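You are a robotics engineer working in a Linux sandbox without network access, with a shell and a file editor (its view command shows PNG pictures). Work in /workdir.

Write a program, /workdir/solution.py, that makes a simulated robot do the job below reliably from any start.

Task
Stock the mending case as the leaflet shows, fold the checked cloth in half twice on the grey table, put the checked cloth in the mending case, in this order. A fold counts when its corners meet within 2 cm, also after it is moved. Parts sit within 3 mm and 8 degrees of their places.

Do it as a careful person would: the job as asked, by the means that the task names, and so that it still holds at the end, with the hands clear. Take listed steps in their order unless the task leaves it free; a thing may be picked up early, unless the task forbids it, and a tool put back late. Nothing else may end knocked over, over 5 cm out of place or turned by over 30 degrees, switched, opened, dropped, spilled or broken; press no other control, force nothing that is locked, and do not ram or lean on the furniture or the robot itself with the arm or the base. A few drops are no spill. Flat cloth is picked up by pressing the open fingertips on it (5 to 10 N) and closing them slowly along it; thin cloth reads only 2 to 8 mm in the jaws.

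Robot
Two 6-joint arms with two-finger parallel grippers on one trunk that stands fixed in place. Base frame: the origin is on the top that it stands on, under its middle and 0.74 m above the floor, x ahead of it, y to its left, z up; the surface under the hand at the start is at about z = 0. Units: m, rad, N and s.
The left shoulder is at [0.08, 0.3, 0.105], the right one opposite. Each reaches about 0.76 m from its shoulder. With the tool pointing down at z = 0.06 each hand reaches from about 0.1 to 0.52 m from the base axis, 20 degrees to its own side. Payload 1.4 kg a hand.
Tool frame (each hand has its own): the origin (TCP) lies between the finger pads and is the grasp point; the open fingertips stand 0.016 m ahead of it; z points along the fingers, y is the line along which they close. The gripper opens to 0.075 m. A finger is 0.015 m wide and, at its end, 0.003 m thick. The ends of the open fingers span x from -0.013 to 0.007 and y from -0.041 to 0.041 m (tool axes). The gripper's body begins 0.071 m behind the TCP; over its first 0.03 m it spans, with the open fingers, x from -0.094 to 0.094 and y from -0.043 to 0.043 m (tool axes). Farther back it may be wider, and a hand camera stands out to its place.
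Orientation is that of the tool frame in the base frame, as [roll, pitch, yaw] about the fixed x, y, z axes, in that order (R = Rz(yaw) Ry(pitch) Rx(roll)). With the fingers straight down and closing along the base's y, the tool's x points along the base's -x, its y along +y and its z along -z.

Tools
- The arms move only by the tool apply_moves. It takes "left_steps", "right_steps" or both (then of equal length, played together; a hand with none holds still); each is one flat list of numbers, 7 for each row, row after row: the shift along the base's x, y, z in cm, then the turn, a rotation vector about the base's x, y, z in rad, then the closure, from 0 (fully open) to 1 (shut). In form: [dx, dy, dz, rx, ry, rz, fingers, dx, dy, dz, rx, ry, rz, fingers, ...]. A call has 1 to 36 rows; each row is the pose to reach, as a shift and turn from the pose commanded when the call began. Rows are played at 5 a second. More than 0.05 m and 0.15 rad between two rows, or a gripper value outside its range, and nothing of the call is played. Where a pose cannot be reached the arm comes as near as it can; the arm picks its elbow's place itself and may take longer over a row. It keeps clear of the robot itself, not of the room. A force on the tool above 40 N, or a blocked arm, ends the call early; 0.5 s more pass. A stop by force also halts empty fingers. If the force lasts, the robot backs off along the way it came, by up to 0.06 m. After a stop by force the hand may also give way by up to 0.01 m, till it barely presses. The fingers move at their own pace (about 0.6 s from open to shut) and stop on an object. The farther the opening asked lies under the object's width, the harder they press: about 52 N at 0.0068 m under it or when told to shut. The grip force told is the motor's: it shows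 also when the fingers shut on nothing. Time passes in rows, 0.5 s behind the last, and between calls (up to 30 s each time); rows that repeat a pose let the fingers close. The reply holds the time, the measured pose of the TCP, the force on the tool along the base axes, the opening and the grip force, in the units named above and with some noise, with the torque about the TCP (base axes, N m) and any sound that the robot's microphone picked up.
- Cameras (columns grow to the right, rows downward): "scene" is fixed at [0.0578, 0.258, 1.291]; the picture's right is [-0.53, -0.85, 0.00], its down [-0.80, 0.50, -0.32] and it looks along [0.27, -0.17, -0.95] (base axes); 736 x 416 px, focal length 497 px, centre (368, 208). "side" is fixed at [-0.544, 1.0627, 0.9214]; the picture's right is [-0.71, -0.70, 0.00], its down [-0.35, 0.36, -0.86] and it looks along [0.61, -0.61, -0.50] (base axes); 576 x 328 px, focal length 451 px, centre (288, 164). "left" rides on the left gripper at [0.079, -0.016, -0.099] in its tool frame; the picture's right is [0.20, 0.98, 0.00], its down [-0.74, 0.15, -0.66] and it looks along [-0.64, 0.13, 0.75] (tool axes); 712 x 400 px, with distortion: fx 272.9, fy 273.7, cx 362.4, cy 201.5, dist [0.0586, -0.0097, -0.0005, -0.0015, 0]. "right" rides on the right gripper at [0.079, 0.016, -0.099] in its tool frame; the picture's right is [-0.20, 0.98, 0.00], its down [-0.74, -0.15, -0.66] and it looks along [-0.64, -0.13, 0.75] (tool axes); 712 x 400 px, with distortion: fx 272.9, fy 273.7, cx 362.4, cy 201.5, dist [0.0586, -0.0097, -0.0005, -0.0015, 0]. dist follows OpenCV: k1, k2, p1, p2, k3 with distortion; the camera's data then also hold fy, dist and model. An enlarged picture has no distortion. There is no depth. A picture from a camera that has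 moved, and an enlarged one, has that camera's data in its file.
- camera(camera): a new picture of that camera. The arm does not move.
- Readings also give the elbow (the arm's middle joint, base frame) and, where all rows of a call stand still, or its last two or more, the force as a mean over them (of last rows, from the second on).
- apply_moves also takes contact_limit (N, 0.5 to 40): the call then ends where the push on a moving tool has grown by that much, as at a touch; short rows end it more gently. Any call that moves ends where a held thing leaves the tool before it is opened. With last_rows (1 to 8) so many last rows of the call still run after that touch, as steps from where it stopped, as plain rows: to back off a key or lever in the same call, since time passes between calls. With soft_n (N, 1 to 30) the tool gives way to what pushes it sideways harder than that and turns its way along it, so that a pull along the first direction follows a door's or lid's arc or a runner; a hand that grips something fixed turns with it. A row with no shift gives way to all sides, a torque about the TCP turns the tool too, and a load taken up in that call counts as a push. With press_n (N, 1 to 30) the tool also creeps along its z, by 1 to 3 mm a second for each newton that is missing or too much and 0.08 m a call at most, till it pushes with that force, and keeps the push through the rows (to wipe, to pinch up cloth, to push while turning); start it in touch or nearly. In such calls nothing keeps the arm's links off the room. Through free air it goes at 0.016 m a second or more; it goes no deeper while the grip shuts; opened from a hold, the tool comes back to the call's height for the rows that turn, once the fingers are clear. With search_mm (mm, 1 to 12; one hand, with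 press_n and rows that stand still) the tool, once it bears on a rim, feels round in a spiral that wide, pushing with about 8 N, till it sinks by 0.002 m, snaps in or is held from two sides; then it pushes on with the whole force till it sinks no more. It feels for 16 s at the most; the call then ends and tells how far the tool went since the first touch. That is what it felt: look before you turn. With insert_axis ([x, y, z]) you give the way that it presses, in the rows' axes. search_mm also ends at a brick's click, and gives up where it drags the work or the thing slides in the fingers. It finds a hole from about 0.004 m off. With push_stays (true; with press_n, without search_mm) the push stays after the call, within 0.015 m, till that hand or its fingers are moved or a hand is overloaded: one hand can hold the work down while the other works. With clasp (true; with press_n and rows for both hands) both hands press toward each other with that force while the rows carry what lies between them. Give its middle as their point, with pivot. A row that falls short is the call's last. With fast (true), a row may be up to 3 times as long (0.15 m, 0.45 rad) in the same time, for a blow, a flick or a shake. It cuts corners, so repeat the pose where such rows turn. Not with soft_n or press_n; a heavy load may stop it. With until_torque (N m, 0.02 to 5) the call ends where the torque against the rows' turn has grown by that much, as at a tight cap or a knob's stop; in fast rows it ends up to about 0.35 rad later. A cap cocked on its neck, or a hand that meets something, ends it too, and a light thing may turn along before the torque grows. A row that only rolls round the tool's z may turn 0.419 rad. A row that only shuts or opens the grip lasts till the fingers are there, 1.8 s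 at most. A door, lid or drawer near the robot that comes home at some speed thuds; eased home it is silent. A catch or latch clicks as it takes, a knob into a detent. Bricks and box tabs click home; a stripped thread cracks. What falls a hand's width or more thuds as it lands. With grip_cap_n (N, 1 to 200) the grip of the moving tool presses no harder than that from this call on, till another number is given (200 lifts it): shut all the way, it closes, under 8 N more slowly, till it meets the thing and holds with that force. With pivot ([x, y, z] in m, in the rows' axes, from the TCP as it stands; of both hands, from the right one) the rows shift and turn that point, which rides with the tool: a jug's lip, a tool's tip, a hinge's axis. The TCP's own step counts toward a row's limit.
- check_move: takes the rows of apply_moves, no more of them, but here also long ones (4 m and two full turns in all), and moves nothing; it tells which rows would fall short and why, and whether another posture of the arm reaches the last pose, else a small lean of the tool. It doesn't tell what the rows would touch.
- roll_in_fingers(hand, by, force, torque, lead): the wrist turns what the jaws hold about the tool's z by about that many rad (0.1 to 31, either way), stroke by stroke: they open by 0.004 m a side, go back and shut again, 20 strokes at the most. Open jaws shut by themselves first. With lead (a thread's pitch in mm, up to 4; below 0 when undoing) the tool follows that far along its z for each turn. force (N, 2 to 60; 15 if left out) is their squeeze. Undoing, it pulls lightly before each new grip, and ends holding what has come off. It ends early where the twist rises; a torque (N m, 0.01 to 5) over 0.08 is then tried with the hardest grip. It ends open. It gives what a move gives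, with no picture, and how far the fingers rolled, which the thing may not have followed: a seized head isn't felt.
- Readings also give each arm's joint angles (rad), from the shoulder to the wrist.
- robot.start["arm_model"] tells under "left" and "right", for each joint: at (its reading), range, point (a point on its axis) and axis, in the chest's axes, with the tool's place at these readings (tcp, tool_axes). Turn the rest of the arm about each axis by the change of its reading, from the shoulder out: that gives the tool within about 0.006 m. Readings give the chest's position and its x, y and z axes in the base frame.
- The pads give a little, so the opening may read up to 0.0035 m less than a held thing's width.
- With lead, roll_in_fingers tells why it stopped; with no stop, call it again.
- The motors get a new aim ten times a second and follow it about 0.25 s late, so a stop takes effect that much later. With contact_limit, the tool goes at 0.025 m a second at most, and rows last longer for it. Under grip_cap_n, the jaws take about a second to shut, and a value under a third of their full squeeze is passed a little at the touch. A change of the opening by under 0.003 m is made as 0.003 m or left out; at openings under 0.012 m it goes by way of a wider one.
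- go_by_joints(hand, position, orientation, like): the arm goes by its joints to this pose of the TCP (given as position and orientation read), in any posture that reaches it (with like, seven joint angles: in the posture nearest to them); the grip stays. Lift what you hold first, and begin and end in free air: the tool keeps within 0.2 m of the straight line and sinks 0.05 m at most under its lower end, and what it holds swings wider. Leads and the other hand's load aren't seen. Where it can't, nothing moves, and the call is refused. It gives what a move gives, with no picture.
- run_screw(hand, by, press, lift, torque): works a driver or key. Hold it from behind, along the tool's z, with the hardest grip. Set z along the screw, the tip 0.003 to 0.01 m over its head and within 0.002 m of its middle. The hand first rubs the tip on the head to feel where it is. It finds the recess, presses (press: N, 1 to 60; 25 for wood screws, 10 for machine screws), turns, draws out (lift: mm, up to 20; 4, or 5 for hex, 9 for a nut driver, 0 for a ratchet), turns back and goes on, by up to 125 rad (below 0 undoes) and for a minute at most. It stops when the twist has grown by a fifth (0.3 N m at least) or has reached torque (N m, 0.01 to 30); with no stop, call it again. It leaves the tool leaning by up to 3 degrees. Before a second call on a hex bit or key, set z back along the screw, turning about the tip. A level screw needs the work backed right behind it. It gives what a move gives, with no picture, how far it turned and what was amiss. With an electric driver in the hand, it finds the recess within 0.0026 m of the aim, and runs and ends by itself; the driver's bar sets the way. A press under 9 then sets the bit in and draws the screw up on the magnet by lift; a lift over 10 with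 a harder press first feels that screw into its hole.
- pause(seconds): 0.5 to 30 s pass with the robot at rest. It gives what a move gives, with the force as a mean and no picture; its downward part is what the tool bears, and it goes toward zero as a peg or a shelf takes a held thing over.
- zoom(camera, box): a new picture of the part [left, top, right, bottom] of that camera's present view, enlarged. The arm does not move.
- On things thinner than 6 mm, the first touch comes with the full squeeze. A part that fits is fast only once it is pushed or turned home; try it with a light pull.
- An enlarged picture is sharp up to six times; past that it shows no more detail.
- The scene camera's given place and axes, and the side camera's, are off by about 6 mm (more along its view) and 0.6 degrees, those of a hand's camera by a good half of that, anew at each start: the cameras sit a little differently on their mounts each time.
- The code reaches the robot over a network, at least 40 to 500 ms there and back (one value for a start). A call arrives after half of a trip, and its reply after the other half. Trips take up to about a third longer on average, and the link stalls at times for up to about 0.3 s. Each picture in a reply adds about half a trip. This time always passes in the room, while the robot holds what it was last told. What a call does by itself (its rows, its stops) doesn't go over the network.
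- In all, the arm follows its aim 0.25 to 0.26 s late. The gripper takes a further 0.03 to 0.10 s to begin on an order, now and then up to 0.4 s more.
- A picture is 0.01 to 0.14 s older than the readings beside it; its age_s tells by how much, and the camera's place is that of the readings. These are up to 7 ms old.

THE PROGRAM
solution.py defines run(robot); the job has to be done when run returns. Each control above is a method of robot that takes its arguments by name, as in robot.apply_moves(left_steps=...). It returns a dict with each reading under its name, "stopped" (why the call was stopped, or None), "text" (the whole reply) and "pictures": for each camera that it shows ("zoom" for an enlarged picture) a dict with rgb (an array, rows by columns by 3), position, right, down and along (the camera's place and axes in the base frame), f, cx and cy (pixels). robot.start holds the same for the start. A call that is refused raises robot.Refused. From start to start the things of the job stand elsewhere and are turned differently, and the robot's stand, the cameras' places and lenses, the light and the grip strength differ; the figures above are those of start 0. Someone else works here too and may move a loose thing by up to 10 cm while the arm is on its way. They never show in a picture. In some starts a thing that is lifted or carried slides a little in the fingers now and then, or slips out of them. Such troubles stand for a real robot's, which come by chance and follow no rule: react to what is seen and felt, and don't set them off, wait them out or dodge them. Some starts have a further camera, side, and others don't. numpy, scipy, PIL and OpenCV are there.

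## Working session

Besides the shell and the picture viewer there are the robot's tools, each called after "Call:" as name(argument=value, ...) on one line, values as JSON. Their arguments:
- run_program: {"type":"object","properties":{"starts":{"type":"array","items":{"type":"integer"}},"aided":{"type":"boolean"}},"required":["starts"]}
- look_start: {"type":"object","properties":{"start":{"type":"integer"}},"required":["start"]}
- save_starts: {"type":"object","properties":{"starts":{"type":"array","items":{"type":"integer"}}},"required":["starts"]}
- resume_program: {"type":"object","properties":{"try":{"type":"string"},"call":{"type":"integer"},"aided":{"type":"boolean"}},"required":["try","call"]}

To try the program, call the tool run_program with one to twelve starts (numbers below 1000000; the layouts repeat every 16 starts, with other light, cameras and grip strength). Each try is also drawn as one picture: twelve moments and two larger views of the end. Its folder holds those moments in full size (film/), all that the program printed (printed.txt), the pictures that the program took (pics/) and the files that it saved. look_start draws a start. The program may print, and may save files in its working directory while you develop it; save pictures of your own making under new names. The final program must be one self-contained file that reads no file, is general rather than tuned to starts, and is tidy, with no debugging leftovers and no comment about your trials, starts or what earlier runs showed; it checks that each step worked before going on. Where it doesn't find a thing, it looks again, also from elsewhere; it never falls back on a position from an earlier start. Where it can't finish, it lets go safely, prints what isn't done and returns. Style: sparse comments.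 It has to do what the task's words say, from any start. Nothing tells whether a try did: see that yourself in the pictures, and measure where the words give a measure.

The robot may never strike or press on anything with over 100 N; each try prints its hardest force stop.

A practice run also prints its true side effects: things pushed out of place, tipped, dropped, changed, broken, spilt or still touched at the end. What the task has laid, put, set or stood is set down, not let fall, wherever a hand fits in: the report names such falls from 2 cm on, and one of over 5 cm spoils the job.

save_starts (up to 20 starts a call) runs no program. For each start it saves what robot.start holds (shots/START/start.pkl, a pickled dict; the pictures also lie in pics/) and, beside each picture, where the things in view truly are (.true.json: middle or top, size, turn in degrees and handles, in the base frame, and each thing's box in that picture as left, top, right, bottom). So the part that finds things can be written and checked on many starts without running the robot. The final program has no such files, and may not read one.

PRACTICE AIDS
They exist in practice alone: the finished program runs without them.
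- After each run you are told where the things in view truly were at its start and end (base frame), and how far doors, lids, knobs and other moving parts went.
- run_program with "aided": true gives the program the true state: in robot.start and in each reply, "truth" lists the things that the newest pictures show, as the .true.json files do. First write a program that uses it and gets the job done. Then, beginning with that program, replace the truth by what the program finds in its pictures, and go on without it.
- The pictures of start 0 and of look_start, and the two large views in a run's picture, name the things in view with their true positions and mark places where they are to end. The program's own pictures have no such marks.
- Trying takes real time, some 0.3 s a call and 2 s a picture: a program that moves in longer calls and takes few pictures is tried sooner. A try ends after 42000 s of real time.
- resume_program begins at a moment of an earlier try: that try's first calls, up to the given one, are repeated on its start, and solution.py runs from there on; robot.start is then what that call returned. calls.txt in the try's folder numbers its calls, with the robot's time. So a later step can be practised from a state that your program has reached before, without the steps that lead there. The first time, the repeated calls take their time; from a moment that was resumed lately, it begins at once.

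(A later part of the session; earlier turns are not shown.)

Call:
run_program(starts=[13,29,45,61,77,93,2], aided=true)

```text
start 13: the program ran to its end; ended at 226 s after 134 calls; force stops 0; side effects: pressing cloth is still touched; picture: runs/172_start13/film.png
truly, at the start (base frame, m): cotton spool middle [0.056, -0.473, 0.017], turned -27.0 degrees; cotton spool middle [0.288, -0.62, 0.017], turned 107.0 degrees; cotton spool middle [0.468, -0.498, 0.017], turned 150.0 degrees; cotton spool middle [0.14, -0.47, 0.017], turned 128.0 degrees; cotton spool middle [0.198, -0.545, 0.017], turned -156.0 degrees; pin pot middle [0.396, -0.567, 0.013], turned 113.0 degrees; thimble middle [0.585, -0.343, 0.011], turned 150.0 degrees; needle tube middle [0.487, -0.581, 0.031], turned -117.0 degrees; tape measure middle [0.256, -0.475, 0.008], turned 70.0 degrees; checked cloth middle [0.334, 0.066, 0.001], its own corners [[0.168, 0.244, 0.002], [0.159, -0.089, 0.001], [0.491, -0.105, 0.001], [0.5, 0.229, 0.001]], 100% lying open; grey table top [0.298, -0.07, 0.0], turned -90.0 degrees; mending case top [0.391, -0.292, 0.005], turned -90.0 degrees; mending kit leaflet middle [0.613, 0.055, 0.143], turned -87.0 degrees
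truly, at the end (base frame, m): cotton spool middle [0.056, -0.473, 0.017], turned -27.0 degrees; cotton spool middle [0.288, -0.62, 0.017], turned 107.0 degrees; cotton spool middle [0.468, -0.498, 0.017], turned 150.0 degrees; cotton spool middle [0.14, -0.47, 0.017], turned 128.0 degrees; cotton spool middle [0.198, -0.545, 0.017], turned -156.0 degrees; pin pot middle [0.396, -0.567, 0.013], turned 113.0 degrees; thimble middle [0.585, -0.343, 0.011], turned 150.0 degrees; needle tube middle [0.487, -0.581, 0.031], turned -117.0 degrees; tape measure middle [0.256, -0.475, 0.008], turned 70.0 degrees; checked cloth middle [0.287, 0.075, 0.006], its own corners [[0.47, 0.019, 0.001], [0.138, -0.02, 0.001], [0.133, -0.019, 0.003], [0.459, 0.026, 0.003]], 50% lying open; grey table top [0.298, -0.07, 0.0], turned -90.0 degrees; mending case top [0.391, -0.292, 0.005], turned -90.0 degrees; mending kit leaflet middle [0.613, 0.055, 0.143], turned -87.0 degrees; mending case middle [0.348, -0.292, 0.017], turned -90.0 degrees

start 29: the program ran to its end; ended at 214 s after 130 calls; force stops 0; side effects: pressing cloth is still touched; picture: runs/172_start29/film.png
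truly, at the start (base frame, m): cotton spool middle [0.056, -0.473, 0.017], turned -27.0 degrees; cotton spool middle [0.288, -0.62, 0.017], turned 107.0 degrees; cotton spool middle [0.468, -0.498, 0.017], turned 150.0 degrees; cotton spool middle [0.14, -0.47, 0.017], turned 128.0 degrees; cotton spool middle [0.198, -0.545, 0.017], turned -156.0 degrees; pin pot middle [0.396, -0.567, 0.013], turned 113.0 degrees; thimble middle [0.585, -0.343, 0.011], turned 150.0 degrees; needle tube middle [0.487, -0.581, 0.031], turned -117.0 degrees; tape measure middle [0.256, -0.475, 0.008], turned 70.0 degrees; checked cloth middle [0.334, 0.066, 0.001], its own corners [[0.168, 0.244, 0.002], [0.159, -0.089, 0.001], [0.491, -0.105, 0.001], [0.5, 0.229, 0.001]], 100% lying open; grey table top [0.298, -0.07, 0.0], turned -90.0 degrees; mending case top [0.391, -0.292, 0.005], turned -90.0 degrees; mending kit leaflet middle [0.613, 0.055, 0.143], turned -87.0 degrees
truly, at the end (base frame, m): cotton spool middle [0.056, -0.473, 0.017], turned -27.0 degrees; cotton spool middle [0.288, -0.62, 0.017], turned 107.0 degrees; cotton spool middle [0.468, -0.498, 0.017], turned 150.0 degrees; cotton spool middle [0.14, -0.47, 0.017], turned 128.0 degrees; cotton spool middle [0.198, -0.545, 0.017], turned -156.0 degrees; pin pot middle [0.396, -0.567, 0.013], turned 113.0 degrees; thimble middle [0.585, -0.343, 0.011], turned 150.0 degrees; needle tube middle [0.487, -0.581, 0.031], turned -117.0 degrees; tape measure middle [0.256, -0.475, 0.008], turned 70.0 degrees; checked cloth middle [0.304, 0.058, 0.014], its own corners [[0.458, 0.075, 0.024], [0.16, -0.036, 0.001], [0.153, -0.031, 0.002], [0.451, 0.058, 0.029]], 42% lying open; grey table top [0.298, -0.07, 0.0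], turned -90.0 degrees; mending case top [0.391, -0.292, 0.005], turned -90.0 degrees; mending kit leaflet middle [0.613, 0.055, 0.143], turned -87.0 degrees; mending case middle [0.348, -0.292, 0.017], turned -90.0 degrees

start 45: the program ran to its end; ended at 219 s after 134 calls; force stops 0; side effects: pressing cloth is still touched; picture: runs/172_start45/film.png
truly, at the start (base frame, m): cotton spool middle [0.056, -0.473, 0.017], turned -27.0 degrees; cotton spool middle [0.288, -0.62, 0.017], turned 107.0 degrees; cotton spool middle [0.468, -0.498, 0.017], turned 150.0 degrees; cotton spool middle [0.14, -0.47, 0.017], turned 128.0 degrees; cotton spool middle [0.198, -0.545, 0.017], turned -156.0 degrees; pin pot middle [0.396, -0.567, 0.013], turned 113.0 degrees; thimble middle [0.585, -0.343, 0.011], turned 150.0 degrees; needle tube middle [0.487, -0.581, 0.031], turned -117.0 degrees; tape measure middle [0.256, -0.475, 0.008], turned 70.0 degrees; checked cloth middle [0.334, 0.066, 0.001], its own corners [[0.168, 0.244, 0.002], [0.159, -0.089, 0.001], [0.491, -0.105, 0.001], [0.5, 0.229, 0.001]], 100% lying open; grey table top [0.298, -0.07, 0.0], turned -90.0 degrees; mending case top [0.391, -0.292, 0.005], turned -90.0 degrees; mending kit leaflet middle [0.613, 0.055, 0.143], turned -87.0 degrees
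truly, at the end (base frame, m): cotton spool middle [0.056, -0.473, 0.017], turned -27.0 degrees; cotton spool middle [0.288, -0.62, 0.017], turned 107.0 degrees; cotton spool middle [0.468, -0.498, 0.017], turned 150.0 degrees; cotton spool middle [0.14, -0.47, 0.017], turned 128.0 degrees; cotton spool middle [0.198, -0.545, 0.017], turned -156.0 degrees; pin pot middle [0.396, -0.567, 0.013], turned 113.0 degrees; thimble middle [0.585, -0.343, 0.011], turned 150.0 degrees; needle tube middle [0.487, -0.581, 0.031], turned -117.0 degrees; tape measure middle [0.256, -0.475, 0.008], turned 70.0 degrees; checked cloth middle [0.308, 0.064, 0.009], its own corners [[0.465, 0.024, 0.058], [0.16, -0.028, 0.001], [0.153, -0.021, 0.002], [0.461, 0.017, 0.056]], 47% lying open; grey table top [0.298, -0.07, 0.0], turned -90.0 degrees; mending case top [0.391, -0.292, 0.005], turned -90.0 degrees; mending kit leaflet middle [0.613, 0.055, 0.143], turned -87.0 degrees; mending case middle [0.348, -0.292, 0.017], turned -90.0 degrees

start 61: the program ran to its end; ended at 247 s after 143 calls; force stops 0; side effects: none; picture: runs/172_start61/film.png
truly, at the start (base frame, m): cotton spool middle [0.056, -0.473, 0.017], turned -27.0 degrees; cotton spool middle [0.288, -0.62, 0.017], turned 107.0 degrees; cotton spool middle [0.468, -0.498, 0.017], turned 150.0 degrees; cotton spool middle [0.14, -0.47, 0.017], turned 128.0 degrees; cotton spool middle [0.198, -0.545, 0.017], turned -156.0 degrees; pin pot middle [0.396, -0.567, 0.013], turned 113.0 degrees; thimble middle [0.585, -0.343, 0.011], turned 150.0 degrees; needle tube middle [0.487, -0.581, 0.031], turned -117.0 degrees; tape measure middle [0.256, -0.475, 0.008], turned 70.0 degrees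; checked cloth middle [0.334, 0.066, 0.001], its own corners [[0.168, 0.244, 0.002], [0.159, -0.089, 0.001], [0.491, -0.105, 0.001], [0.5, 0.229, 0.001]], 100% lying open; grey table top [0.298, -0.07, 0.0], turned -90.0 degrees; mending case top [0.391, -0.292, 0.005], turned -90.0 degrees; mending kit leaflet middle [0.613, 0.055, 0.143], turned -87.0 degrees
truly, at the end (base frame, m): cotton spool middle [0.056, -0.473, 0.017], turned -27.0 degrees; cotton spool middle [0.288, -0.62, 0.017], turned 107.0 degrees; cotton spool middle [0.468, -0.498, 0.017], turned 150.0 degrees; cotton spool middle [0.14, -0.47, 0.017], turned 128.0 degrees; cotton spool middle [0.198, -0.545, 0.017], turned -156.0 degrees; pin pot middle [0.396, -0.567, 0.013], turned 113.0 degrees; thimble middle [0.585, -0.343, 0.011], turned 150.0 degrees; needle tube middle [0.487, -0.581, 0.031], turned -117.0 degrees; tape measure middle [0.256, -0.475, 0.008], turned 70.0 degrees; checked cloth middle [0.315, 0.062, 0.002], its own corners [[0.492, -0.005, 0.001], [0.16, -0.025, 0.001], [0.154, -0.019, 0.003], [0.48, -0.009, 0.002]], 52% lying open; grey table top [0.298, -0.07, 0.0], turned -90.0 degrees; mending case top [0.391, -0.292, 0.005], turned -90.0 degrees; mending kit leaflet middle [0.613, 0.055, 0.143], turned -87.0 degrees; mending case middle [0.348, -0.292, 0.017], turned -90.0 degrees

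start 77: the program ran to its end; ended at 235 s after 141 calls; force stops 0; side effects: none; picture: runs/172_start77/film.png
truly, at the start (base frame, m): cotton spool middle [0.056, -0.473, 0.017], turned -27.0 degrees; cotton spool middle [0.288, -0.62, 0.017], turned 107.0 degrees; cotton spool middle [0.468, -0.498, 0.017], turned 150.0 degrees; cotton spool middle [0.14, -0.47, 0.017], turned 128.0 degrees; cotton spool middle [0.198, -0.545, 0.017], turned -156.0 degrees; pin pot middle [0.396, -0.567, 0.013], turned 113.0 degrees; thimble middle [0.585, -0.343, 0.011], turned 150.0 degrees; needle tube middle [0.487, -0.581, 0.031], turned -117.0 degrees; tape measure middle [0.256, -0.475, 0.008], turned 70.0 degrees; checked cloth middle [0.334, 0.066, 0.001], its own corners [[0.168, 0.244, 0.002], [0.159, -0.089, 0.001], [0.491, -0.105, 0.001], [0.5, 0.229, 0.001]], 100% lying open; grey table top [0.298, -0.07, 0.0], turned -90.0 degrees; mending case top [0.391, -0.292, 0.005], turned -90.0 degrees; mending kit leaflet middle [0.613, 0.055, 0.143], turned -87.0 degrees
truly, at the end (base frame, m): cotton spool middle [0.056, -0.473, 0.017], turned -27.0 degrees; cotton spool middle [0.288, -0.62, 0.017], turned 107.0 degrees; cotton spool middle [0.468, -0.498, 0.017], turned 150.0 degrees; cotton spool middle [0.14, -0.47, 0.017], turned 128.0 degrees; cotton spool middle [0.198, -0.545, 0.017], turned -156.0 degrees; pin pot middle [0.396, -0.567, 0.013], turned 113.0 degrees; thimble middle [0.585, -0.343, 0.011], turned 150.0 degrees; needle tube middle [0.487, -0.581, 0.031], turned -117.0 degrees; tape measure middle [0.256, -0.475, 0.008], turned 70.0 degrees; checked cloth middle [0.302, 0.064, 0.002], its own corners [[0.479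, -0.001, 0.001], [0.148, -0.023, 0.001], [0.142, -0.022, 0.003], [0.467, -0.006, 0.001]], 52% lying open; grey table top [0.298, -0.07, 0.0], turned -90.0 degrees; mending case top [0.391, -0.292, 0.005], turned -90.0 degrees; mending kit leaflet middle [0.613, 0.055, 0.143], turned -87.0 degrees; mending case middle [0.348, -0.292, 0.017], turned -90.0 degrees

start 93: the program ran to its end; ended at 243 s after 146 calls; force stops 0; side effects: none; picture: runs/172_start93/film.png
truly, at the start (base frame, m): cotton spool middle [0.056, -0.473, 0.017], turned -27.0 degrees; cotton spool middle [0.288, -0.62, 0.017], turned 107.0 degrees; cotton spool middle [0.468, -0.498, 0.017], turned 150.0 degrees; cotton spool middle [0.14, -0.47, 0.017], turned 128.0 degrees; cotton spool middle [0.198, -0.545, 0.017], turned -156.0 degrees; pin pot middle [0.396, -0.567, 0.013], turned 113.0 degrees; thimble middle [0.585, -0.343, 0.011], turned 150.0 degrees; needle tube middle [0.487, -0.581, 0.031], turned -117.0 degrees; tape measure middle [0.256, -0.475, 0.008], turned 70.0 degrees; checked cloth middle [0.334, 0.066, 0.001], its own corners [[0.168, 0.244, 0.002], [0.159, -0.089, 0.001], [0.491, -0.105, 0.001], [0.5, 0.229, 0.001]], 100% lying open; grey table top [0.298, -0.07, 0.0], turned -90.0 degrees; mending case top [0.391, -0.292, 0.005], turned -90.0 degrees; mending kit leaflet middle [0.613, 0.055, 0.143], turned -87.0 degrees
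truly, at the end (base frame, m): cotton spool middle [0.056, -0.473, 0.017], turned -27.0 degrees; cotton spool middle [0.288, -0.62, 0.017], turned 107.0 degrees; cotton spool middle [0.468, -0.498, 0.017], turned 150.0 degrees; cotton spool middle [0.14, -0.47, 0.017], turned 128.0 degrees; cotton spool middle [0.198, -0.545, 0.017], turned -156.0 degrees; pin pot middle [0.396, -0.567, 0.013], turned 113.0 degrees; thimble middle [0.585, -0.343, 0.011], turned 150.0 degrees; needle tube middle [0.487, -0.581, 0.031], turned -117.0 degrees; tape measure middle [0.256, -0.475, 0.008], turned 70.0 degrees; checked cloth middle [0.31, 0.061, 0.002], its own corners [[0.485, -0.008, 0.001], [0.152, -0.022, 0.001], [0.148, -0.023, 0.003], [0.475, -0.012, 0.001]], 52% lying open; grey table top [0.298, -0.07, 0.0], turned -90.0 degrees; mending case top [0.391, -0.292, 0.005], turned -90.0 degrees; mending kit leaflet middle [0.613, 0.055, 0.143], turned -87.0 degrees; mending case middle [0.348, -0.292, 0.017], turned -90.0 degrees

start 2: the program ran to its end; ended at 232 s after 138 calls; force stops 0; side effects: none; picture: runs/172_start2/film.png
truly, at the start (base frame, m): cotton spool middle [0.306, -0.59, 0.017], turned 42.0 degrees; cotton spool middle [0.118, -0.582, 0.017], turned -128.0 degrees; cotton spool middle [0.396, -0.587, 0.017], turned -150.0 degrees; cotton spool middle [-0.015, -0.398, 0.017], turned 23.0 degrees; cotton spool middle [0.114, -0.524, 0.017], turned 66.0 degrees; pin pot middle [0.403, -0.642, 0.013], turned 72.0 degrees; thimble middle [0.24, -0.616, 0.011], turned 137.0 degrees; needle tube middle [0.537, -0.478, 0.031], turned -17.0 degrees; tape measure middle [0.127, -0.659, 0.008], turned 171.0 degrees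; checked cloth middle [0.277, -0.04, 0.001], its own corners [[0.059, 0.07, 0.002], [0.166, -0.246, 0.001], [0.483, -0.146, 0.001], [0.377, 0.17, 0.001]], 100% lying open; grey table top [0.298, -0.17, 0.0], turned -90.0 degrees; mending case top [0.391, -0.392, 0.005], turned -90.0 degrees; mending case middle [0.348, -0.392, 0.017], turned -90.0 degrees; mending kit leaflet middle [0.613, -0.023, 0.143], turned -88.0 degrees
truly, at the end (base frame, m): cotton spool middle [0.306, -0.59, 0.017], turned 42.0 degrees; cotton spool middle [0.118, -0.582, 0.017], turned -128.0 degrees; cotton spool middle [0.396, -0.587, 0.017], turned -150.0 degrees; cotton spool middle [-0.015, -0.398, 0.017], turned 23.0 degrees; cotton spool middle [0.114, -0.524, 0.017], turned 66.0 degrees; pin pot middle [0.403, -0.642, 0.013], turned 72.0 degrees; thimble middle [0.24, -0.616, 0.011], turned 137.0 degrees; needle tube middle [0.537, -0.478, 0.031], turned -17.0 degrees; tape measure middle [0.127, -0.659, 0.008], turned 171.0 degrees; checked cloth middle [0.302, 0.0, 0.002], its own corners [[0.479, -0.065, 0.001], [0.148, -0.087, 0.001], [0.14, -0.082, 0.003], [0.466, -0.068, 0.003]], 52% lying open; grey table top [0.298, -0.17, 0.0], turned -90.0 degrees; mending case top [0.391, -0.392, 0.005], turned -90.0 degrees; mending kit leaflet middle [0.613, -0.023, 0.143], turned -88.0 degrees; mending case middle [0.348, -0.392, 0.017], turned -90.0 degrees
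```

```bash
cd /workdir && cat > nw <<'E'
#!/bin/bash
# nw RUN [regex]: now-lines (c0 c3 | tips) after ready2
for d in runs/$1; do echo "== $d"; (grep -q "STATE ready2" $d/log.txt && sed -n '/STATE ready2/,$p' $d/log.txt || cat $d/log.txt) | grep -E "${2:-now|held|CRASH|TROUBLE}" | sed -E 's/^([0-9]+) [0-9]+s +/\1 /' | awk '$2=="now"{print $1,$3,$4,$7,"|",$9,$10;next}{print}' | cut -c1-160; done
E
chmod +x nw; ./nw "172_start[1246]*"
```

```text
== runs/172_start13
101 start 468,-10,1 455,-9,3 | 428,153,51 443,-45,74
108 pressed 468,-9,1 456,-8,3 | 441,129,1 434,-47,35
110 loaded 468,-9,1 456,-8,3 | 438,129,1 434,-47,35
112 shut 471,0,1 460,-0,3 | 426,128,2 434,-47,35
115 h0.02 471,-1,1 460,-0,3 | 423,126,19 434,-47,35
118 h0.035 471,-1,1 460,-0,3 | 422,126,28 434,-47,35
121 h0.05 471,0,1 461,2,3 | 422,125,44 434,-47,35
124 h0.07 476,10,1 465,12,3 | 422,126,64 434,-47,35
127 s0.07 476,11,4 464,18,6 | 422,126,70 434,-47,35
130 s0.05 476,10,1 465,18,3 | 424,126,58 434,-47,35
133 s0.035 476,10,1 465,17,3 | 425,125,45 434,-47,35
134 CRASH KeyError() [('run', 2712), ('make', 2689)]
== runs/172_start2
95 start 469,-44,1 454,-44,3 | 427,122,53 448,-81,75
102 arch0.11 475,-44,1 461,-45,3 | 424,72,1 436,-51,18
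107 unarch 475,-43,1 461,-44,3 | 423,73,31 436,-51,18
112 arch0.08 483,-40,1 469,-45,2 | 427,44,1 436,-51,18
117 unarch 483,-43,1 469,-46,2 | 425,44,32 436,-51,18
122 arch0.045 484,-35,1 473,-43,1 | 435,7,2 436,-51,18
128 in 484,-30,5 466,-25,16 | 434,7,2 435,-15,17
131 shut 485,-32,3 473,-39,4 | 434,7,2 434,-19,15
132 held l3:-38,35,47 r0:-50,-20,12 r3:-37,-23,8 gaps 46.2 0.0
135 unarch 486,-39,1 473,-43,3 | 431,9,32 434,-19,15
137 up 486,-39,1 473,-43,3 | 431,9,32 448,-23,32
138 held r0:-37,-35,23 r3:-23,-35,20 gaps 72.0 0.0
138 CRASH KeyError() [('run', 2712), ('make', 2701)]
== runs/172_start29
97 start 467,-6,1 452,-7,3 | 430,161,53 444,-41,75
104 pressed 467,-6,1 452,-7,3 | 437,99,-2 432,-45,34
106 loaded 467,-6,1 452,-7,3 | 435,98,-2 432,-45,34
108 shut 471,29,1 458,19,1 | 419,98,-2 432,-45,34
111 h0.02 469,37,1 455,28,1 | 420,93,18 432,-45,34
114 h0.035 465,47,1 451,37,1 | 418,94,27 432,-45,34
117 h0.05 455,73,5 445,58,7 | 418,94,42 432,-45,34
120 h0.07 461,78,28 452,62,29 | 419,94,63 432,-45,34
123 s0.07 461,82,48 453,66,52 | 418,93,69 432,-45,34
126 s0.05 461,83,36 453,67,40 | 421,93,57 432,-45,34
129 s0.035 460,84,24 453,68,28 | 421,94,45 432,-45,34
130 CRASH KeyError() [('run', 2712), ('make', 2689)]
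== runs/172_start45
101 start 467,-10,1 453,-9,3 | 428,154,55 444,-46,74
108 pressed 467,-10,1 453,-9,3 | 439,62,1 433,-49,37
110 loaded 467,-10,1 453,-8,3 | 437,62,0 433,-49,37
112 shut 464,23,3 456,9,1 | 422,62,1 433,-49,37
115 h0.02 461,22,16 454,11,8 | 421,60,16 433,-49,37
118 h0.035 459,21,27 453,12,18 | 421,60,27 433,-49,37
121 h0.05 459,22,39 452,13,31 | 420,61,41 433,-49,37
124 h0.07 462,24,62 456,13,54 | 422,60,62 433,-49,37
127 s0.07 453,11,78 453,9,74 | 422,60,68 433,-49,37
130 s0.05 456,14,66 453,10,63 | 422,60,55 433,-49,37
133 s0.035 458,16,59 454,9,56 | 424,60,45 433,-49,37
134 CRASH KeyError() [('run', 2712), ('make', 2689)]
== runs/172_start61
100 start 468,-2,1 455,-2,3 | 428,162,52 447,-38,74
107 arch0.11 473,-3,1 460,-2,3 | 425,110,4 434,-12,19
112 unarch 473,-2,1 460,-1,3 | 423,109,37 434,-12,19
117 arch0.08 480,2,1 466,-1,2 | 426,80,4 434,-12,19
122 unarch 480,-1,1 466,-2,3 | 425,79,36 434,-12,19
127 arch0.05 485,7,1 472,1,2 | 431,51,4 434,-12,19
133 in 485,9,1 474,10,3 | 431,51,4 430,24,17
136 shut 485,8,1 474,3,2 | 431,51,4 431,21,15
137 held r0:-53,-22,15 r3:-42,-24,11 gaps 51.3 0.0
140 unarch 486,2,1 474,-2,2 | 430,51,38 431,21,15
142 up 486,2,1 474,-2,2 | 430,51,38 440,15,34
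143 held r0:-46,-34,28 r3:-33,-36,25 gaps 72.3 0.0
143 CRASH KeyError() [('run', 2712), ('make', 2701)]
```

```bash
cd /workdir && cat > vv.py <<'E'
"""vv.py RUN:n,n RUN:n ... -> v/a.png"""
import sys
from devlib import *
ims=[]
for a in sys.argv[1:]:
    run,ns=a.split(':'); V=runviews(run.replace('/','_start'))
    for n in map(int,ns.split(',')):
        v=min(V,key=lambda v:abs(v['n']-n-.1)); im=cv2.resize(cv2.imread(v['file']),(560,315)); cv2.putText(im,f"{run} {v['n']} {v['camera']}",(5,18),0,.55,(0,255,255),1); ims.append(im)
while len(ims)%3: ims.append(0*ims[0])
cv2.imwrite('v/a.png',np.vstack([np.hstack(ims[i:i+3]) for i in range(0,len(ims),3)]))
E
python3 vv.py 172/2:123,124,129 172/61:128,129,134 172/29:115,121 172/45:122; grep -E "^(120|121|125|126|127) " runs/172_start2/log.txt
```

```text
120 210s     move l 5  [433.8  18.8  14.5] F [-3.0, 1.4, 6.8] gap 0.0725 0.0
121 213s     move l 8  [434.   18.1  13.5] F [3.2, -0.7, 9.3] gap 0.0462 0.7
125 216s     move r 11  [437.4 -49.2  28.1] F [-1.7, -0.4, 0.9] gap 0.03 0.0
126 216s     view 25 right make
127 220s     move r 15  [435.3 -26.7  28.4] F [-1.9, -1.2, 0.6] gap 0.03 0.0
```

View /workdir/v/a.png

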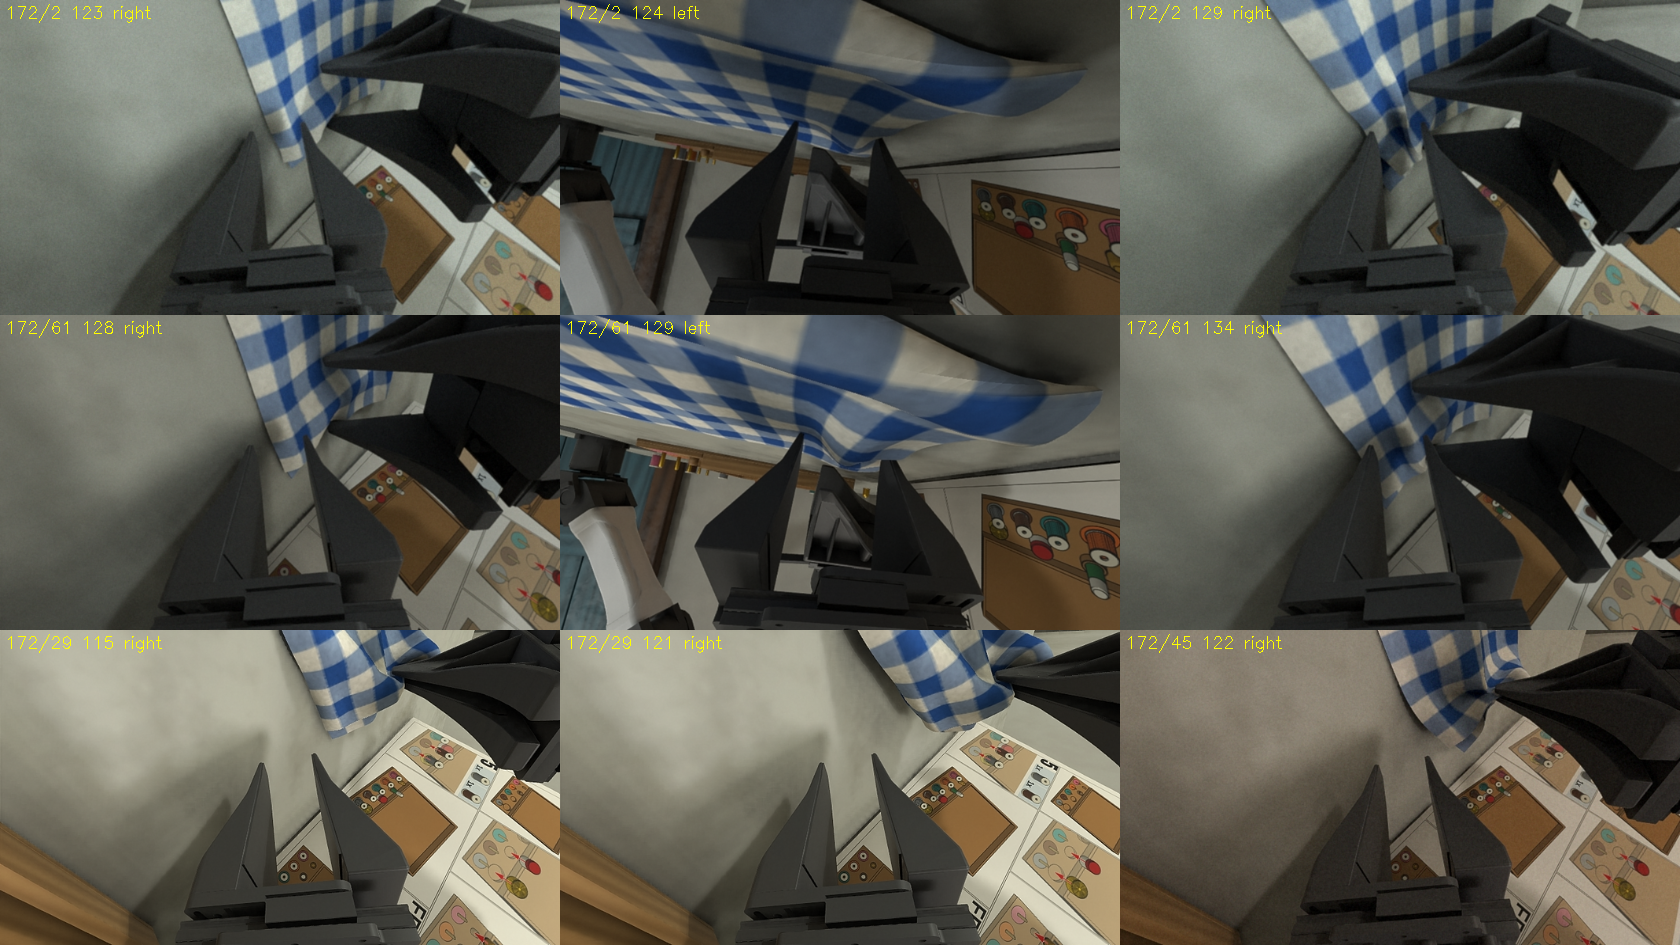

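```bash
cd /workdir
cat > x/var.py <<'E'
VAR={n:dict(f_INSETS=(w,w),look=1) for n,w in zip((13,29,45,61,77,93,125,157),(.05,.05,.065,.065,.065,.085,.085,.085))}
E
sed -i 's/    f.persist(f.stow); dev/    T.get("stow") and f.persist(f.stow); dev/' x/c20.py; python3 bx.py x/var.py x/c20.py; cat f15.py
```

```text
2656 lines
"""f15.py REGEX: pinch geometry vs held lengths"""
import sys,re,glob,numpy as np
from f14 import stages
rows=[]
for f in sorted(glob.glob('runs/*/log.txt')):
    if not re.match(sys.argv[1],f[5:]): continue
    s=stages(f)
    if not s or len(s[1])<2: continue
    P,h=s
    L=[l.split() for l in open(f) if l.split()[2:3]==['now']]
    Q=[(l[3],np.array([[float(x) for x in w.split(',')] for w in l[4:] if ',' in w])) for l in L]
    i=[k for k,q in enumerate(Q) if q[0]=='pressed']; n=len(i); p=Q[i[-1]][1]; sh=[q for q in Q if q[0]=='shut'][-1][1]
    M=np.linalg.norm(P[-1,:4,None]-P[-1,:4],axis=-1).max(); g=lambda v:','.join('%d'%round(x) for x in v)
    gap=re.findall(r'GAP (\S+) (\S+)\n',open(f).read())[-1]
    R=P-P[:,1:3].mean(1)[:,None]
    rows.append((p[3,0]-sh[5,0],f"{f[5:8]}/{f.split('start')[1][:-8]:3} n{n} c3-c0 {g(p[3]-p[0]):10} from shut tip c0 {g((p[0]-sh[5])[:2]):7} c3 {g((p[3]-sh[5])[:2]):7} shut {g(sh[0]-sh[5]):10} {g(sh[3]-sh[5]):10} gap {gap[0][:3]},{gap[1][:3]} s {16-h['0'][2]:.0f},{16-h['3'][2]:.0f} tip {R[1,5,0]:.0f} > {g(R[5,0])} {g(R[5,3])} M{M:.0f}"))
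for r in sorted(rows): print(r[1])
```

Call:
run_program(starts=[13,29,45,61,77,93,125,157], aided=true)

```text
start 13: the program ran to its end; ended at 307 s after 207 calls; force stops 0; side effects: none; picture: runs/173_start13/film.png
truly, at the start (base frame, m): cotton spool middle [0.056, -0.473, 0.017], turned -27.0 degrees; cotton spool middle [0.288, -0.62, 0.017], turned 107.0 degrees; cotton spool middle [0.468, -0.498, 0.017], turned 150.0 degrees; cotton spool middle [0.14, -0.47, 0.017], turned 128.0 degrees; cotton spool middle [0.198, -0.545, 0.017], turned -156.0 degrees; pin pot middle [0.396, -0.567, 0.013], turned 113.0 degrees; thimble middle [0.585, -0.343, 0.011], turned 150.0 degrees; needle tube middle [0.487, -0.581, 0.031], turned -117.0 degrees; tape measure middle [0.256, -0.475, 0.008], turned 70.0 degrees; checked cloth middle [0.334, 0.066, 0.001], its own corners [[0.168, 0.244, 0.002], [0.159, -0.089, 0.001], [0.491, -0.105, 0.001], [0.5, 0.229, 0.001]], 100% lying open; grey table top [0.298, -0.07, 0.0], turned -90.0 degrees; mending case top [0.391, -0.292, 0.005], turned -90.0 degrees; mending kit leaflet middle [0.613, 0.055, 0.143], turned -87.0 degrees
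truly, at the end (base frame, m): cotton spool middle [0.056, -0.473, 0.017], turned -27.0 degrees; cotton spool middle [0.288, -0.62, 0.017], turned 107.0 degrees; cotton spool middle [0.468, -0.498, 0.017], turned 150.0 degrees; cotton spool middle [0.198, -0.545, 0.017], turned -156.0 degrees; pin pot middle [0.396, -0.567, 0.013], turned 113.0 degrees; thimble middle [0.585, -0.343, 0.011], turned 150.0 degrees; needle tube middle [0.487, -0.581, 0.031], turned -117.0 degrees; tape measure middle [0.256, -0.475, 0.008], turned 70.0 degrees; checked cloth middle [0.334, 0.083, 0.005], its own corners [[0.26, 0.006, 0.01], [0.273, -0.004, 0.001], [0.262, -0.008, 0.001], [0.269, -0.013, 0.011]], 28% lying open; grey table top [0.298, -0.07, 0.0], turned -90.0 degrees; mending case top [0.391, -0.292, 0.005], turned -90.0 degrees; mending case middle [0.348, -0.292, 0.017], turned -90.0 degrees; mending kit leaflet middle [0.613, 0.055, 0.143], turned -87.0 degrees

start 29: the program ran to its end; ended at 294 s after 204 calls; force stops 0; side effects: none; picture: runs/173_start29/film.png
truly, at the start (base frame, m): cotton spool middle [0.056, -0.473, 0.017], turned -27.0 degrees; cotton spool middle [0.288, -0.62, 0.017], turned 107.0 degrees; cotton spool middle [0.468, -0.498, 0.017], turned 150.0 degrees; cotton spool middle [0.14, -0.47, 0.017], turned 128.0 degrees; cotton spool middle [0.198, -0.545, 0.017], turned -156.0 degrees; pin pot middle [0.396, -0.567, 0.013], turned 113.0 degrees; thimble middle [0.585, -0.343, 0.011], turned 150.0 degrees; needle tube middle [0.487, -0.581, 0.031], turned -117.0 degrees; tape measure middle [0.256, -0.475, 0.008], turned 70.0 degrees; checked cloth middle [0.334, 0.066, 0.001], its own corners [[0.168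, 0.244, 0.002], [0.159, -0.089, 0.001], [0.491, -0.105, 0.001], [0.5, 0.229, 0.001]], 100% lying open; grey table top [0.298, -0.07, 0.0], turned -90.0 degrees; mending case top [0.391, -0.292, 0.005], turned -90.0 degrees; mending kit leaflet middle [0.613, 0.055, 0.143], turned -87.0 degrees
truly, at the end (base frame, m): cotton spool middle [0.056, -0.473, 0.017], turned -27.0 degrees; cotton spool middle [0.288, -0.62, 0.017], turned 107.0 degrees; cotton spool middle [0.468, -0.498, 0.017], turned 150.0 degrees; cotton spool middle [0.14, -0.47, 0.017], turned 128.0 degrees; cotton spool middle [0.198, -0.545, 0.017], turned -156.0 degrees; pin pot middle [0.396, -0.567, 0.013], turned 113.0 degrees; thimble middle [0.585, -0.343, 0.011], turned 150.0 degrees; needle tube middle [0.487, -0.581, 0.031], turned -117.0 degrees; tape measure middle [0.256, -0.475, 0.008], turned 70.0 degrees; checked cloth middle [0.335, 0.075, 0.005], its own corners [[0.265, -0.006, 0.011], [0.264, -0.001, 0.001], [0.259, -0.005, 0.002], [0.253, -0.014, 0.006]], 28% lying open; grey table top [0.298, -0.07, 0.0], turned -90.0 degrees; mending case top [0.391, -0.292, 0.005], turned -90.0 degrees; mending case middle [0.348, -0.292, 0.017], turned -90.0 degrees; mending kit leaflet middle [0.613, 0.055, 0.143], turned -87.0 degrees

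start 45: the program ran to its end; ended at 304 s after 213 calls; force stops 0; side effects: none; picture: runs/173_start45/film.png
truly, at the start (base frame, m): cotton spool middle [0.056, -0.473, 0.017], turned -27.0 degrees; cotton spool middle [0.288, -0.62, 0.017], turned 107.0 degrees; cotton spool middle [0.468, -0.498, 0.017], turned 150.0 degrees; cotton spool middle [0.14, -0.47, 0.017], turned 128.0 degrees; cotton spool middle [0.198, -0.545, 0.017], turned -156.0 degrees; pin pot middle [0.396, -0.567, 0.013], turned 113.0 degrees; thimble middle [0.585, -0.343, 0.011], turned 150.0 degrees; needle tube middle [0.487, -0.581, 0.031], turned -117.0 degrees; tape measure middle [0.256, -0.475, 0.008], turned 70.0 degrees; checked cloth middle [0.334, 0.066, 0.001], its own corners [[0.168, 0.244, 0.002], [0.159, -0.089, 0.001], [0.491, -0.105, 0.001], [0.5, 0.229, 0.001]], 100% lying open; grey table top [0.298, -0.07, 0.0], turned -90.0 degrees; mending case top [0.391, -0.292, 0.005], turned -90.0 degrees; mending kit leaflet middle [0.613, 0.055, 0.143], turned -87.0 degrees
truly, at the end (base frame, m): cotton spool middle [0.056, -0.473, 0.017], turned -27.0 degrees; cotton spool middle [0.288, -0.62, 0.017], turned 107.0 degrees; cotton spool middle [0.468, -0.498, 0.017], turned 150.0 degrees; pin pot middle [0.396, -0.567, 0.013], turned 113.0 degrees; thimble middle [0.585, -0.343, 0.011], turned 150.0 degrees; needle tube middle [0.487, -0.581, 0.031], turned -117.0 degrees; tape measure middle [0.256, -0.475, 0.008], turned 70.0 degrees; checked cloth middle [0.337, 0.089, 0.005], its own corners [[0.262, 0.006, 0.007], [0.27, 0.007, 0.001], [0.267, 0.0, 0.003], [0.261, -0.001, 0.005]], 27% lying open; grey table top [0.298, -0.07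, 0.0], turned -90.0 degrees; mending case top [0.391, -0.292, 0.005], turned -90.0 degrees; mending case middle [0.348, -0.292, 0.017], turned -90.0 degrees; mending kit leaflet middle [0.613, 0.055, 0.143], turned -87.0 degrees

start 61: the program ran to its end; ended at 197 s after 124 calls; force stops 0; side effects: none; picture: runs/173_start61/film.png
truly, at the start (base frame, m): cotton spool middle [0.056, -0.473, 0.017], turned -27.0 degrees; cotton spool middle [0.288, -0.62, 0.017], turned 107.0 degrees; cotton spool middle [0.468, -0.498, 0.017], turned 150.0 degrees; cotton spool middle [0.14, -0.47, 0.017], turned 128.0 degrees; cotton spool middle [0.198, -0.545, 0.017], turned -156.0 degrees; pin pot middle [0.396, -0.567, 0.013], turned 113.0 degrees; thimble middle [0.585, -0.343, 0.011], turned 150.0 degrees; needle tube middle [0.487, -0.581, 0.031], turned -117.0 degrees; tape measure middle [0.256, -0.475, 0.008], turned 70.0 degrees; checked cloth middle [0.334, 0.066, 0.001], its own corners [[0.168, 0.244, 0.002], [0.159, -0.089, 0.001], [0.491, -0.105, 0.001], [0.5, 0.229, 0.001]], 100% lying open; grey table top [0.298, -0.07, 0.0], turned -90.0 degrees; mending case top [0.391, -0.292, 0.005], turned -90.0 degrees; mending kit leaflet middle [0.613, 0.055, 0.143], turned -87.0 degrees
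truly, at the end (base frame, m): cotton spool middle [0.056, -0.473, 0.017], turned -27.0 degrees; cotton spool middle [0.288, -0.62, 0.017], turned 107.0 degrees; cotton spool middle [0.468, -0.498, 0.017], turned 150.0 degrees; cotton spool middle [0.14, -0.47, 0.017], turned 128.0 degrees; cotton spool middle [0.198, -0.545, 0.017], turned -156.0 degrees; pin pot middle [0.396, -0.567, 0.013], turned 113.0 degrees; thimble middle [0.585, -0.343, 0.011], turned 150.0 degrees; needle tube middle [0.487, -0.581, 0.031], turned -117.0 degrees; tape measure middle [0.256, -0.475, 0.008], turned 70.0 degrees; checked cloth middle [0.315, 0.076, 0.001], its own corners [[0.144, 0.249, 0.002], [0.146, -0.084, 0.001], [0.476, -0.091, 0.001], [0.476, 0.243, 0.001]], 100% lying open; grey table top [0.298, -0.07, 0.0], turned -90.0 degrees; mending case top [0.391, -0.292, 0.005], turned -90.0 degrees; mending kit leaflet middle [0.613, 0.055, 0.143], turned -87.0 degrees; mending case middle [0.348, -0.292, 0.017], turned -90.0 degrees

start 77: the program ran to its end; ended at 284 s after 210 calls; force stops 0; side effects: none; picture: runs/173_start77/film.png
truly, at the start (base frame, m): cotton spool middle [0.056, -0.473, 0.017], turned -27.0 degrees; cotton spool middle [0.288, -0.62, 0.017], turned 107.0 degrees; cotton spool middle [0.468, -0.498, 0.017], turned 150.0 degrees; cotton spool middle [0.14, -0.47, 0.017], turned 128.0 degrees; cotton spool middle [0.198, -0.545, 0.017], turned -156.0 degrees; pin pot middle [0.396, -0.567, 0.013], turned 113.0 degrees; thimble middle [0.585, -0.343, 0.011], turned 150.0 degrees; needle tube middle [0.487, -0.581, 0.031], turned -117.0 degrees; tape measure middle [0.256, -0.475, 0.008], turned 70.0 degrees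; checked cloth middle [0.334, 0.066, 0.001], its own corners [[0.168, 0.244, 0.002], [0.159, -0.089, 0.001], [0.491, -0.105, 0.001], [0.5, 0.229, 0.001]], 100% lying open; grey table top [0.298, -0.07, 0.0], turned -90.0 degrees; mending case top [0.391, -0.292, 0.005], turned -90.0 degrees; mending kit leaflet middle [0.613, 0.055, 0.143], turned -87.0 degrees
truly, at the end (base frame, m): cotton spool middle [0.056, -0.473, 0.017], turned -27.0 degrees; cotton spool middle [0.288, -0.62, 0.017], turned 107.0 degrees; cotton spool middle [0.468, -0.498, 0.017], turned 150.0 degrees; cotton spool middle [0.198, -0.545, 0.017], turned -156.0 degrees; pin pot middle [0.396, -0.567, 0.013], turned 113.0 degrees; thimble middle [0.585, -0.343, 0.011], turned 150.0 degrees; needle tube middle [0.487, -0.581, 0.031], turned -117.0 degrees; tape measure middle [0.256, -0.475, 0.008], turned 70.0 degrees; checked cloth middle [0.329, 0.088, 0.007], its own corners [[0.259, 0.023, 0.014], [0.271, -0.001, 0.001], [0.279, 0.001, 0.003], [0.254, 0.005, 0.011]], 27% lying open; grey table top [0.298, -0.07, 0.0], turned -90.0 degrees; mending case top [0.391, -0.292, 0.005], turned -90.0 degrees; mending case middle [0.348, -0.292, 0.017], turned -90.0 degrees; mending kit leaflet middle [0.613, 0.055, 0.143], turned -87.0 degrees

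start 93: the program ran to its end; ended at 127 s after 84 calls; force stops 0; side effects: none; picture: runs/173_start93/film.png
truly, at the start (base frame, m): cotton spool middle [0.056, -0.473, 0.017], turned -27.0 degrees; cotton spool middle [0.288, -0.62, 0.017], turned 107.0 degrees; cotton spool middle [0.468, -0.498, 0.017], turned 150.0 degrees; cotton spool middle [0.14, -0.47, 0.017], turned 128.0 degrees; cotton spool middle [0.198, -0.545, 0.017], turned -156.0 degrees; pin pot middle [0.396, -0.567, 0.013], turned 113.0 degrees; thimble middle [0.585, -0.343, 0.011], turned 150.0 degrees; needle tube middle [0.487, -0.581, 0.031], turned -117.0 degrees; tape measure middle [0.256, -0.475, 0.008], turned 70.0 degrees; checked cloth middle [0.334, 0.066, 0.001], its own corners [[0.168, 0.244, 0.002], [0.159, -0.089, 0.001], [0.491, -0.105, 0.001], [0.5, 0.229, 0.001]], 100% lying open; grey table top [0.298, -0.07, 0.0], turned -90.0 degrees; mending case top [0.391, -0.292, 0.005], turned -90.0 degrees; mending kit leaflet middle [0.613, 0.055, 0.143], turned -87.0 degrees
truly, at the end (base frame, m): cotton spool middle [0.056, -0.473, 0.017], turned -27.0 degrees; cotton spool middle [0.288, -0.62, 0.017], turned 107.0 degrees; cotton spool middle [0.468, -0.498, 0.017], turned 150.0 degrees; cotton spool middle [0.14, -0.47, 0.017], turned 128.0 degrees; cotton spool middle [0.198, -0.545, 0.017], turned -156.0 degrees; pin pot middle [0.396, -0.567, 0.013], turned 113.0 degrees; thimble middle [0.585, -0.343, 0.011], turned 150.0 degrees; needle tube middle [0.487, -0.581, 0.031], turned -117.0 degrees; tape measure middle [0.256, -0.475, 0.008], turned 70.0 degrees; checked cloth middle [0.413, 0.11, 0.015], its own corners [[0.481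, 0.257, 0.001], [0.439, -0.006, 0.002], [0.359, -0.04, 0.003], [0.419, 0.214, 0.011]], 25% lying open; grey table top [0.298, -0.07, 0.0], turned -90.0 degrees; mending case top [0.391, -0.292, 0.005], turned -90.0 degrees; mending case middle [0.348, -0.292, 0.017], turned -90.0 degrees; mending kit leaflet middle [0.613, 0.055, 0.143], turned -87.0 degrees

start 125: the program ran to its end; ended at 120 s after 82 calls; force stops 0; side effects: none; picture: runs/173_start125/film.png
truly, at the start (base frame, m): cotton spool middle [0.056, -0.473, 0.017], turned -27.0 degrees; cotton spool middle [0.288, -0.62, 0.017], turned 107.0 degrees; cotton spool middle [0.468, -0.498, 0.017], turned 150.0 degrees; cotton spool middle [0.14, -0.47, 0.017], turned 128.0 degrees; cotton spool middle [0.198, -0.545, 0.017], turned -156.0 degrees; pin pot middle [0.396, -0.567, 0.013], turned 113.0 degrees; thimble middle [0.585, -0.343, 0.011], turned 150.0 degrees; needle tube middle [0.487, -0.581, 0.031], turned -117.0 degrees; tape measure middle [0.256, -0.475, 0.008], turned 70.0 degrees; checked cloth middle [0.334, 0.066, 0.001], its own corners [[0.168, 0.244, 0.002], [0.159, -0.089, 0.001], [0.491, -0.105, 0.001], [0.5, 0.229, 0.001]], 100% lying open; grey table top [0.298, -0.07, 0.0], turned -90.0 degrees; mending case top [0.391, -0.292, 0.005], turned -90.0 degrees; mending kit leaflet middle [0.613, 0.055, 0.143], turned -87.0 degrees; mending case middle [0.348, -0.292, 0.017], turned -90.0 degrees
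truly, at the end (base frame, m): cotton spool middle [0.056, -0.473, 0.017], turned -27.0 degrees; cotton spool middle [0.288, -0.62, 0.017], turned 107.0 degrees; cotton spool middle [0.468, -0.498, 0.017], turned 150.0 degrees; cotton spool middle [0.14, -0.47, 0.017], turned 128.0 degrees; cotton spool middle [0.198, -0.545, 0.017], turned -156.0 degrees; pin pot middle [0.396, -0.567, 0.013], turned 113.0 degrees; thimble middle [0.585, -0.343, 0.011], turned 150.0 degrees; needle tube middle [0.487, -0.581, 0.031], turned -117.0 degrees; tape measure middle [0.256, -0.475, 0.008], turned 70.0 degrees; checked cloth middle [0.439, 0.105, 0.013], its own corners [[0.481, 0.256, 0.006], [0.456, -0.003, 0.002], [0.456, 0.02, 0.015], [0.433, 0.208, 0.001]], 21% lying open; grey table top [0.298, -0.07, 0.0], turned -90.0 degrees; mending case top [0.391, -0.292, 0.005], turned -90.0 degrees; mending case middle [0.348, -0.292, 0.017], turned -90.0 degrees; mending kit leaflet middle [0.613, 0.055, 0.143], turned -87.0 degrees

start 157: the program ran to its end; ended at 321 s after 200 calls; force stops 0; side effects: none; picture: runs/173_start157/film.png
truly, at the start (base frame, m): cotton spool middle [0.056, -0.473, 0.017], turned -27.0 degrees; cotton spool middle [0.288, -0.62, 0.017], turned 107.0 degrees; cotton spool middle [0.468, -0.498, 0.017], turned 150.0 degrees; cotton spool middle [0.14, -0.47, 0.017], turned 128.0 degrees; cotton spool middle [0.198, -0.545, 0.017], turned -156.0 degrees; pin pot middle [0.396, -0.567, 0.013], turned 113.0 degrees; thimble middle [0.585, -0.343, 0.011], turned 150.0 degrees; needle tube middle [0.487, -0.581, 0.031], turned -117.0 degrees; tape measure middle [0.256, -0.475, 0.008], turned 70.0 degrees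; checked cloth middle [0.334, 0.066, 0.001], its own corners [[0.168, 0.244, 0.002], [0.159, -0.089, 0.001], [0.491, -0.105, 0.001], [0.5, 0.229, 0.001]], 100% lying open; grey table top [0.298, -0.07, 0.0], turned -90.0 degrees; mending case top [0.391, -0.292, 0.005], turned -90.0 degrees; mending kit leaflet middle [0.613, 0.055, 0.143], turned -87.0 degrees; mending case middle [0.348, -0.292, 0.017], turned -90.0 degrees
truly, at the end (base frame, m): cotton spool middle [0.056, -0.473, 0.017], turned -27.0 degrees; cotton spool middle [0.288, -0.62, 0.017], turned 107.0 degrees; cotton spool middle [0.468, -0.498, 0.017], turned 150.0 degrees; cotton spool middle [0.14, -0.47, 0.017], turned 128.0 degrees; cotton spool middle [0.198, -0.545, 0.017], turned -156.0 degrees; pin pot middle [0.396, -0.567, 0.013], turned 113.0 degrees; thimble middle [0.585, -0.343, 0.011], turned 150.0 degrees; needle tube middle [0.487, -0.581, 0.031], turned -117.0 degrees; tape measure middle [0.256, -0.475, 0.008], turned 70.0 degrees; checked cloth middle [0.449, 0.073, 0.015], its own corners [[0.454, 0.253, 0.002], [0.491, -0.005, 0.001], [0.384, 0.009, 0.001], [0.419, 0.044, 0.003]], 32% lying open; grey table top [0.298, -0.07, 0.0], turned -90.0 degrees; mending case top [0.391, -0.292, 0.005], turned -90.0 degrees; mending case middle [0.348, -0.292, 0.017], turned -90.0 degrees; mending kit leaflet middle [0.613, 0.055, 0.143], turned -87.0 degrees
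```

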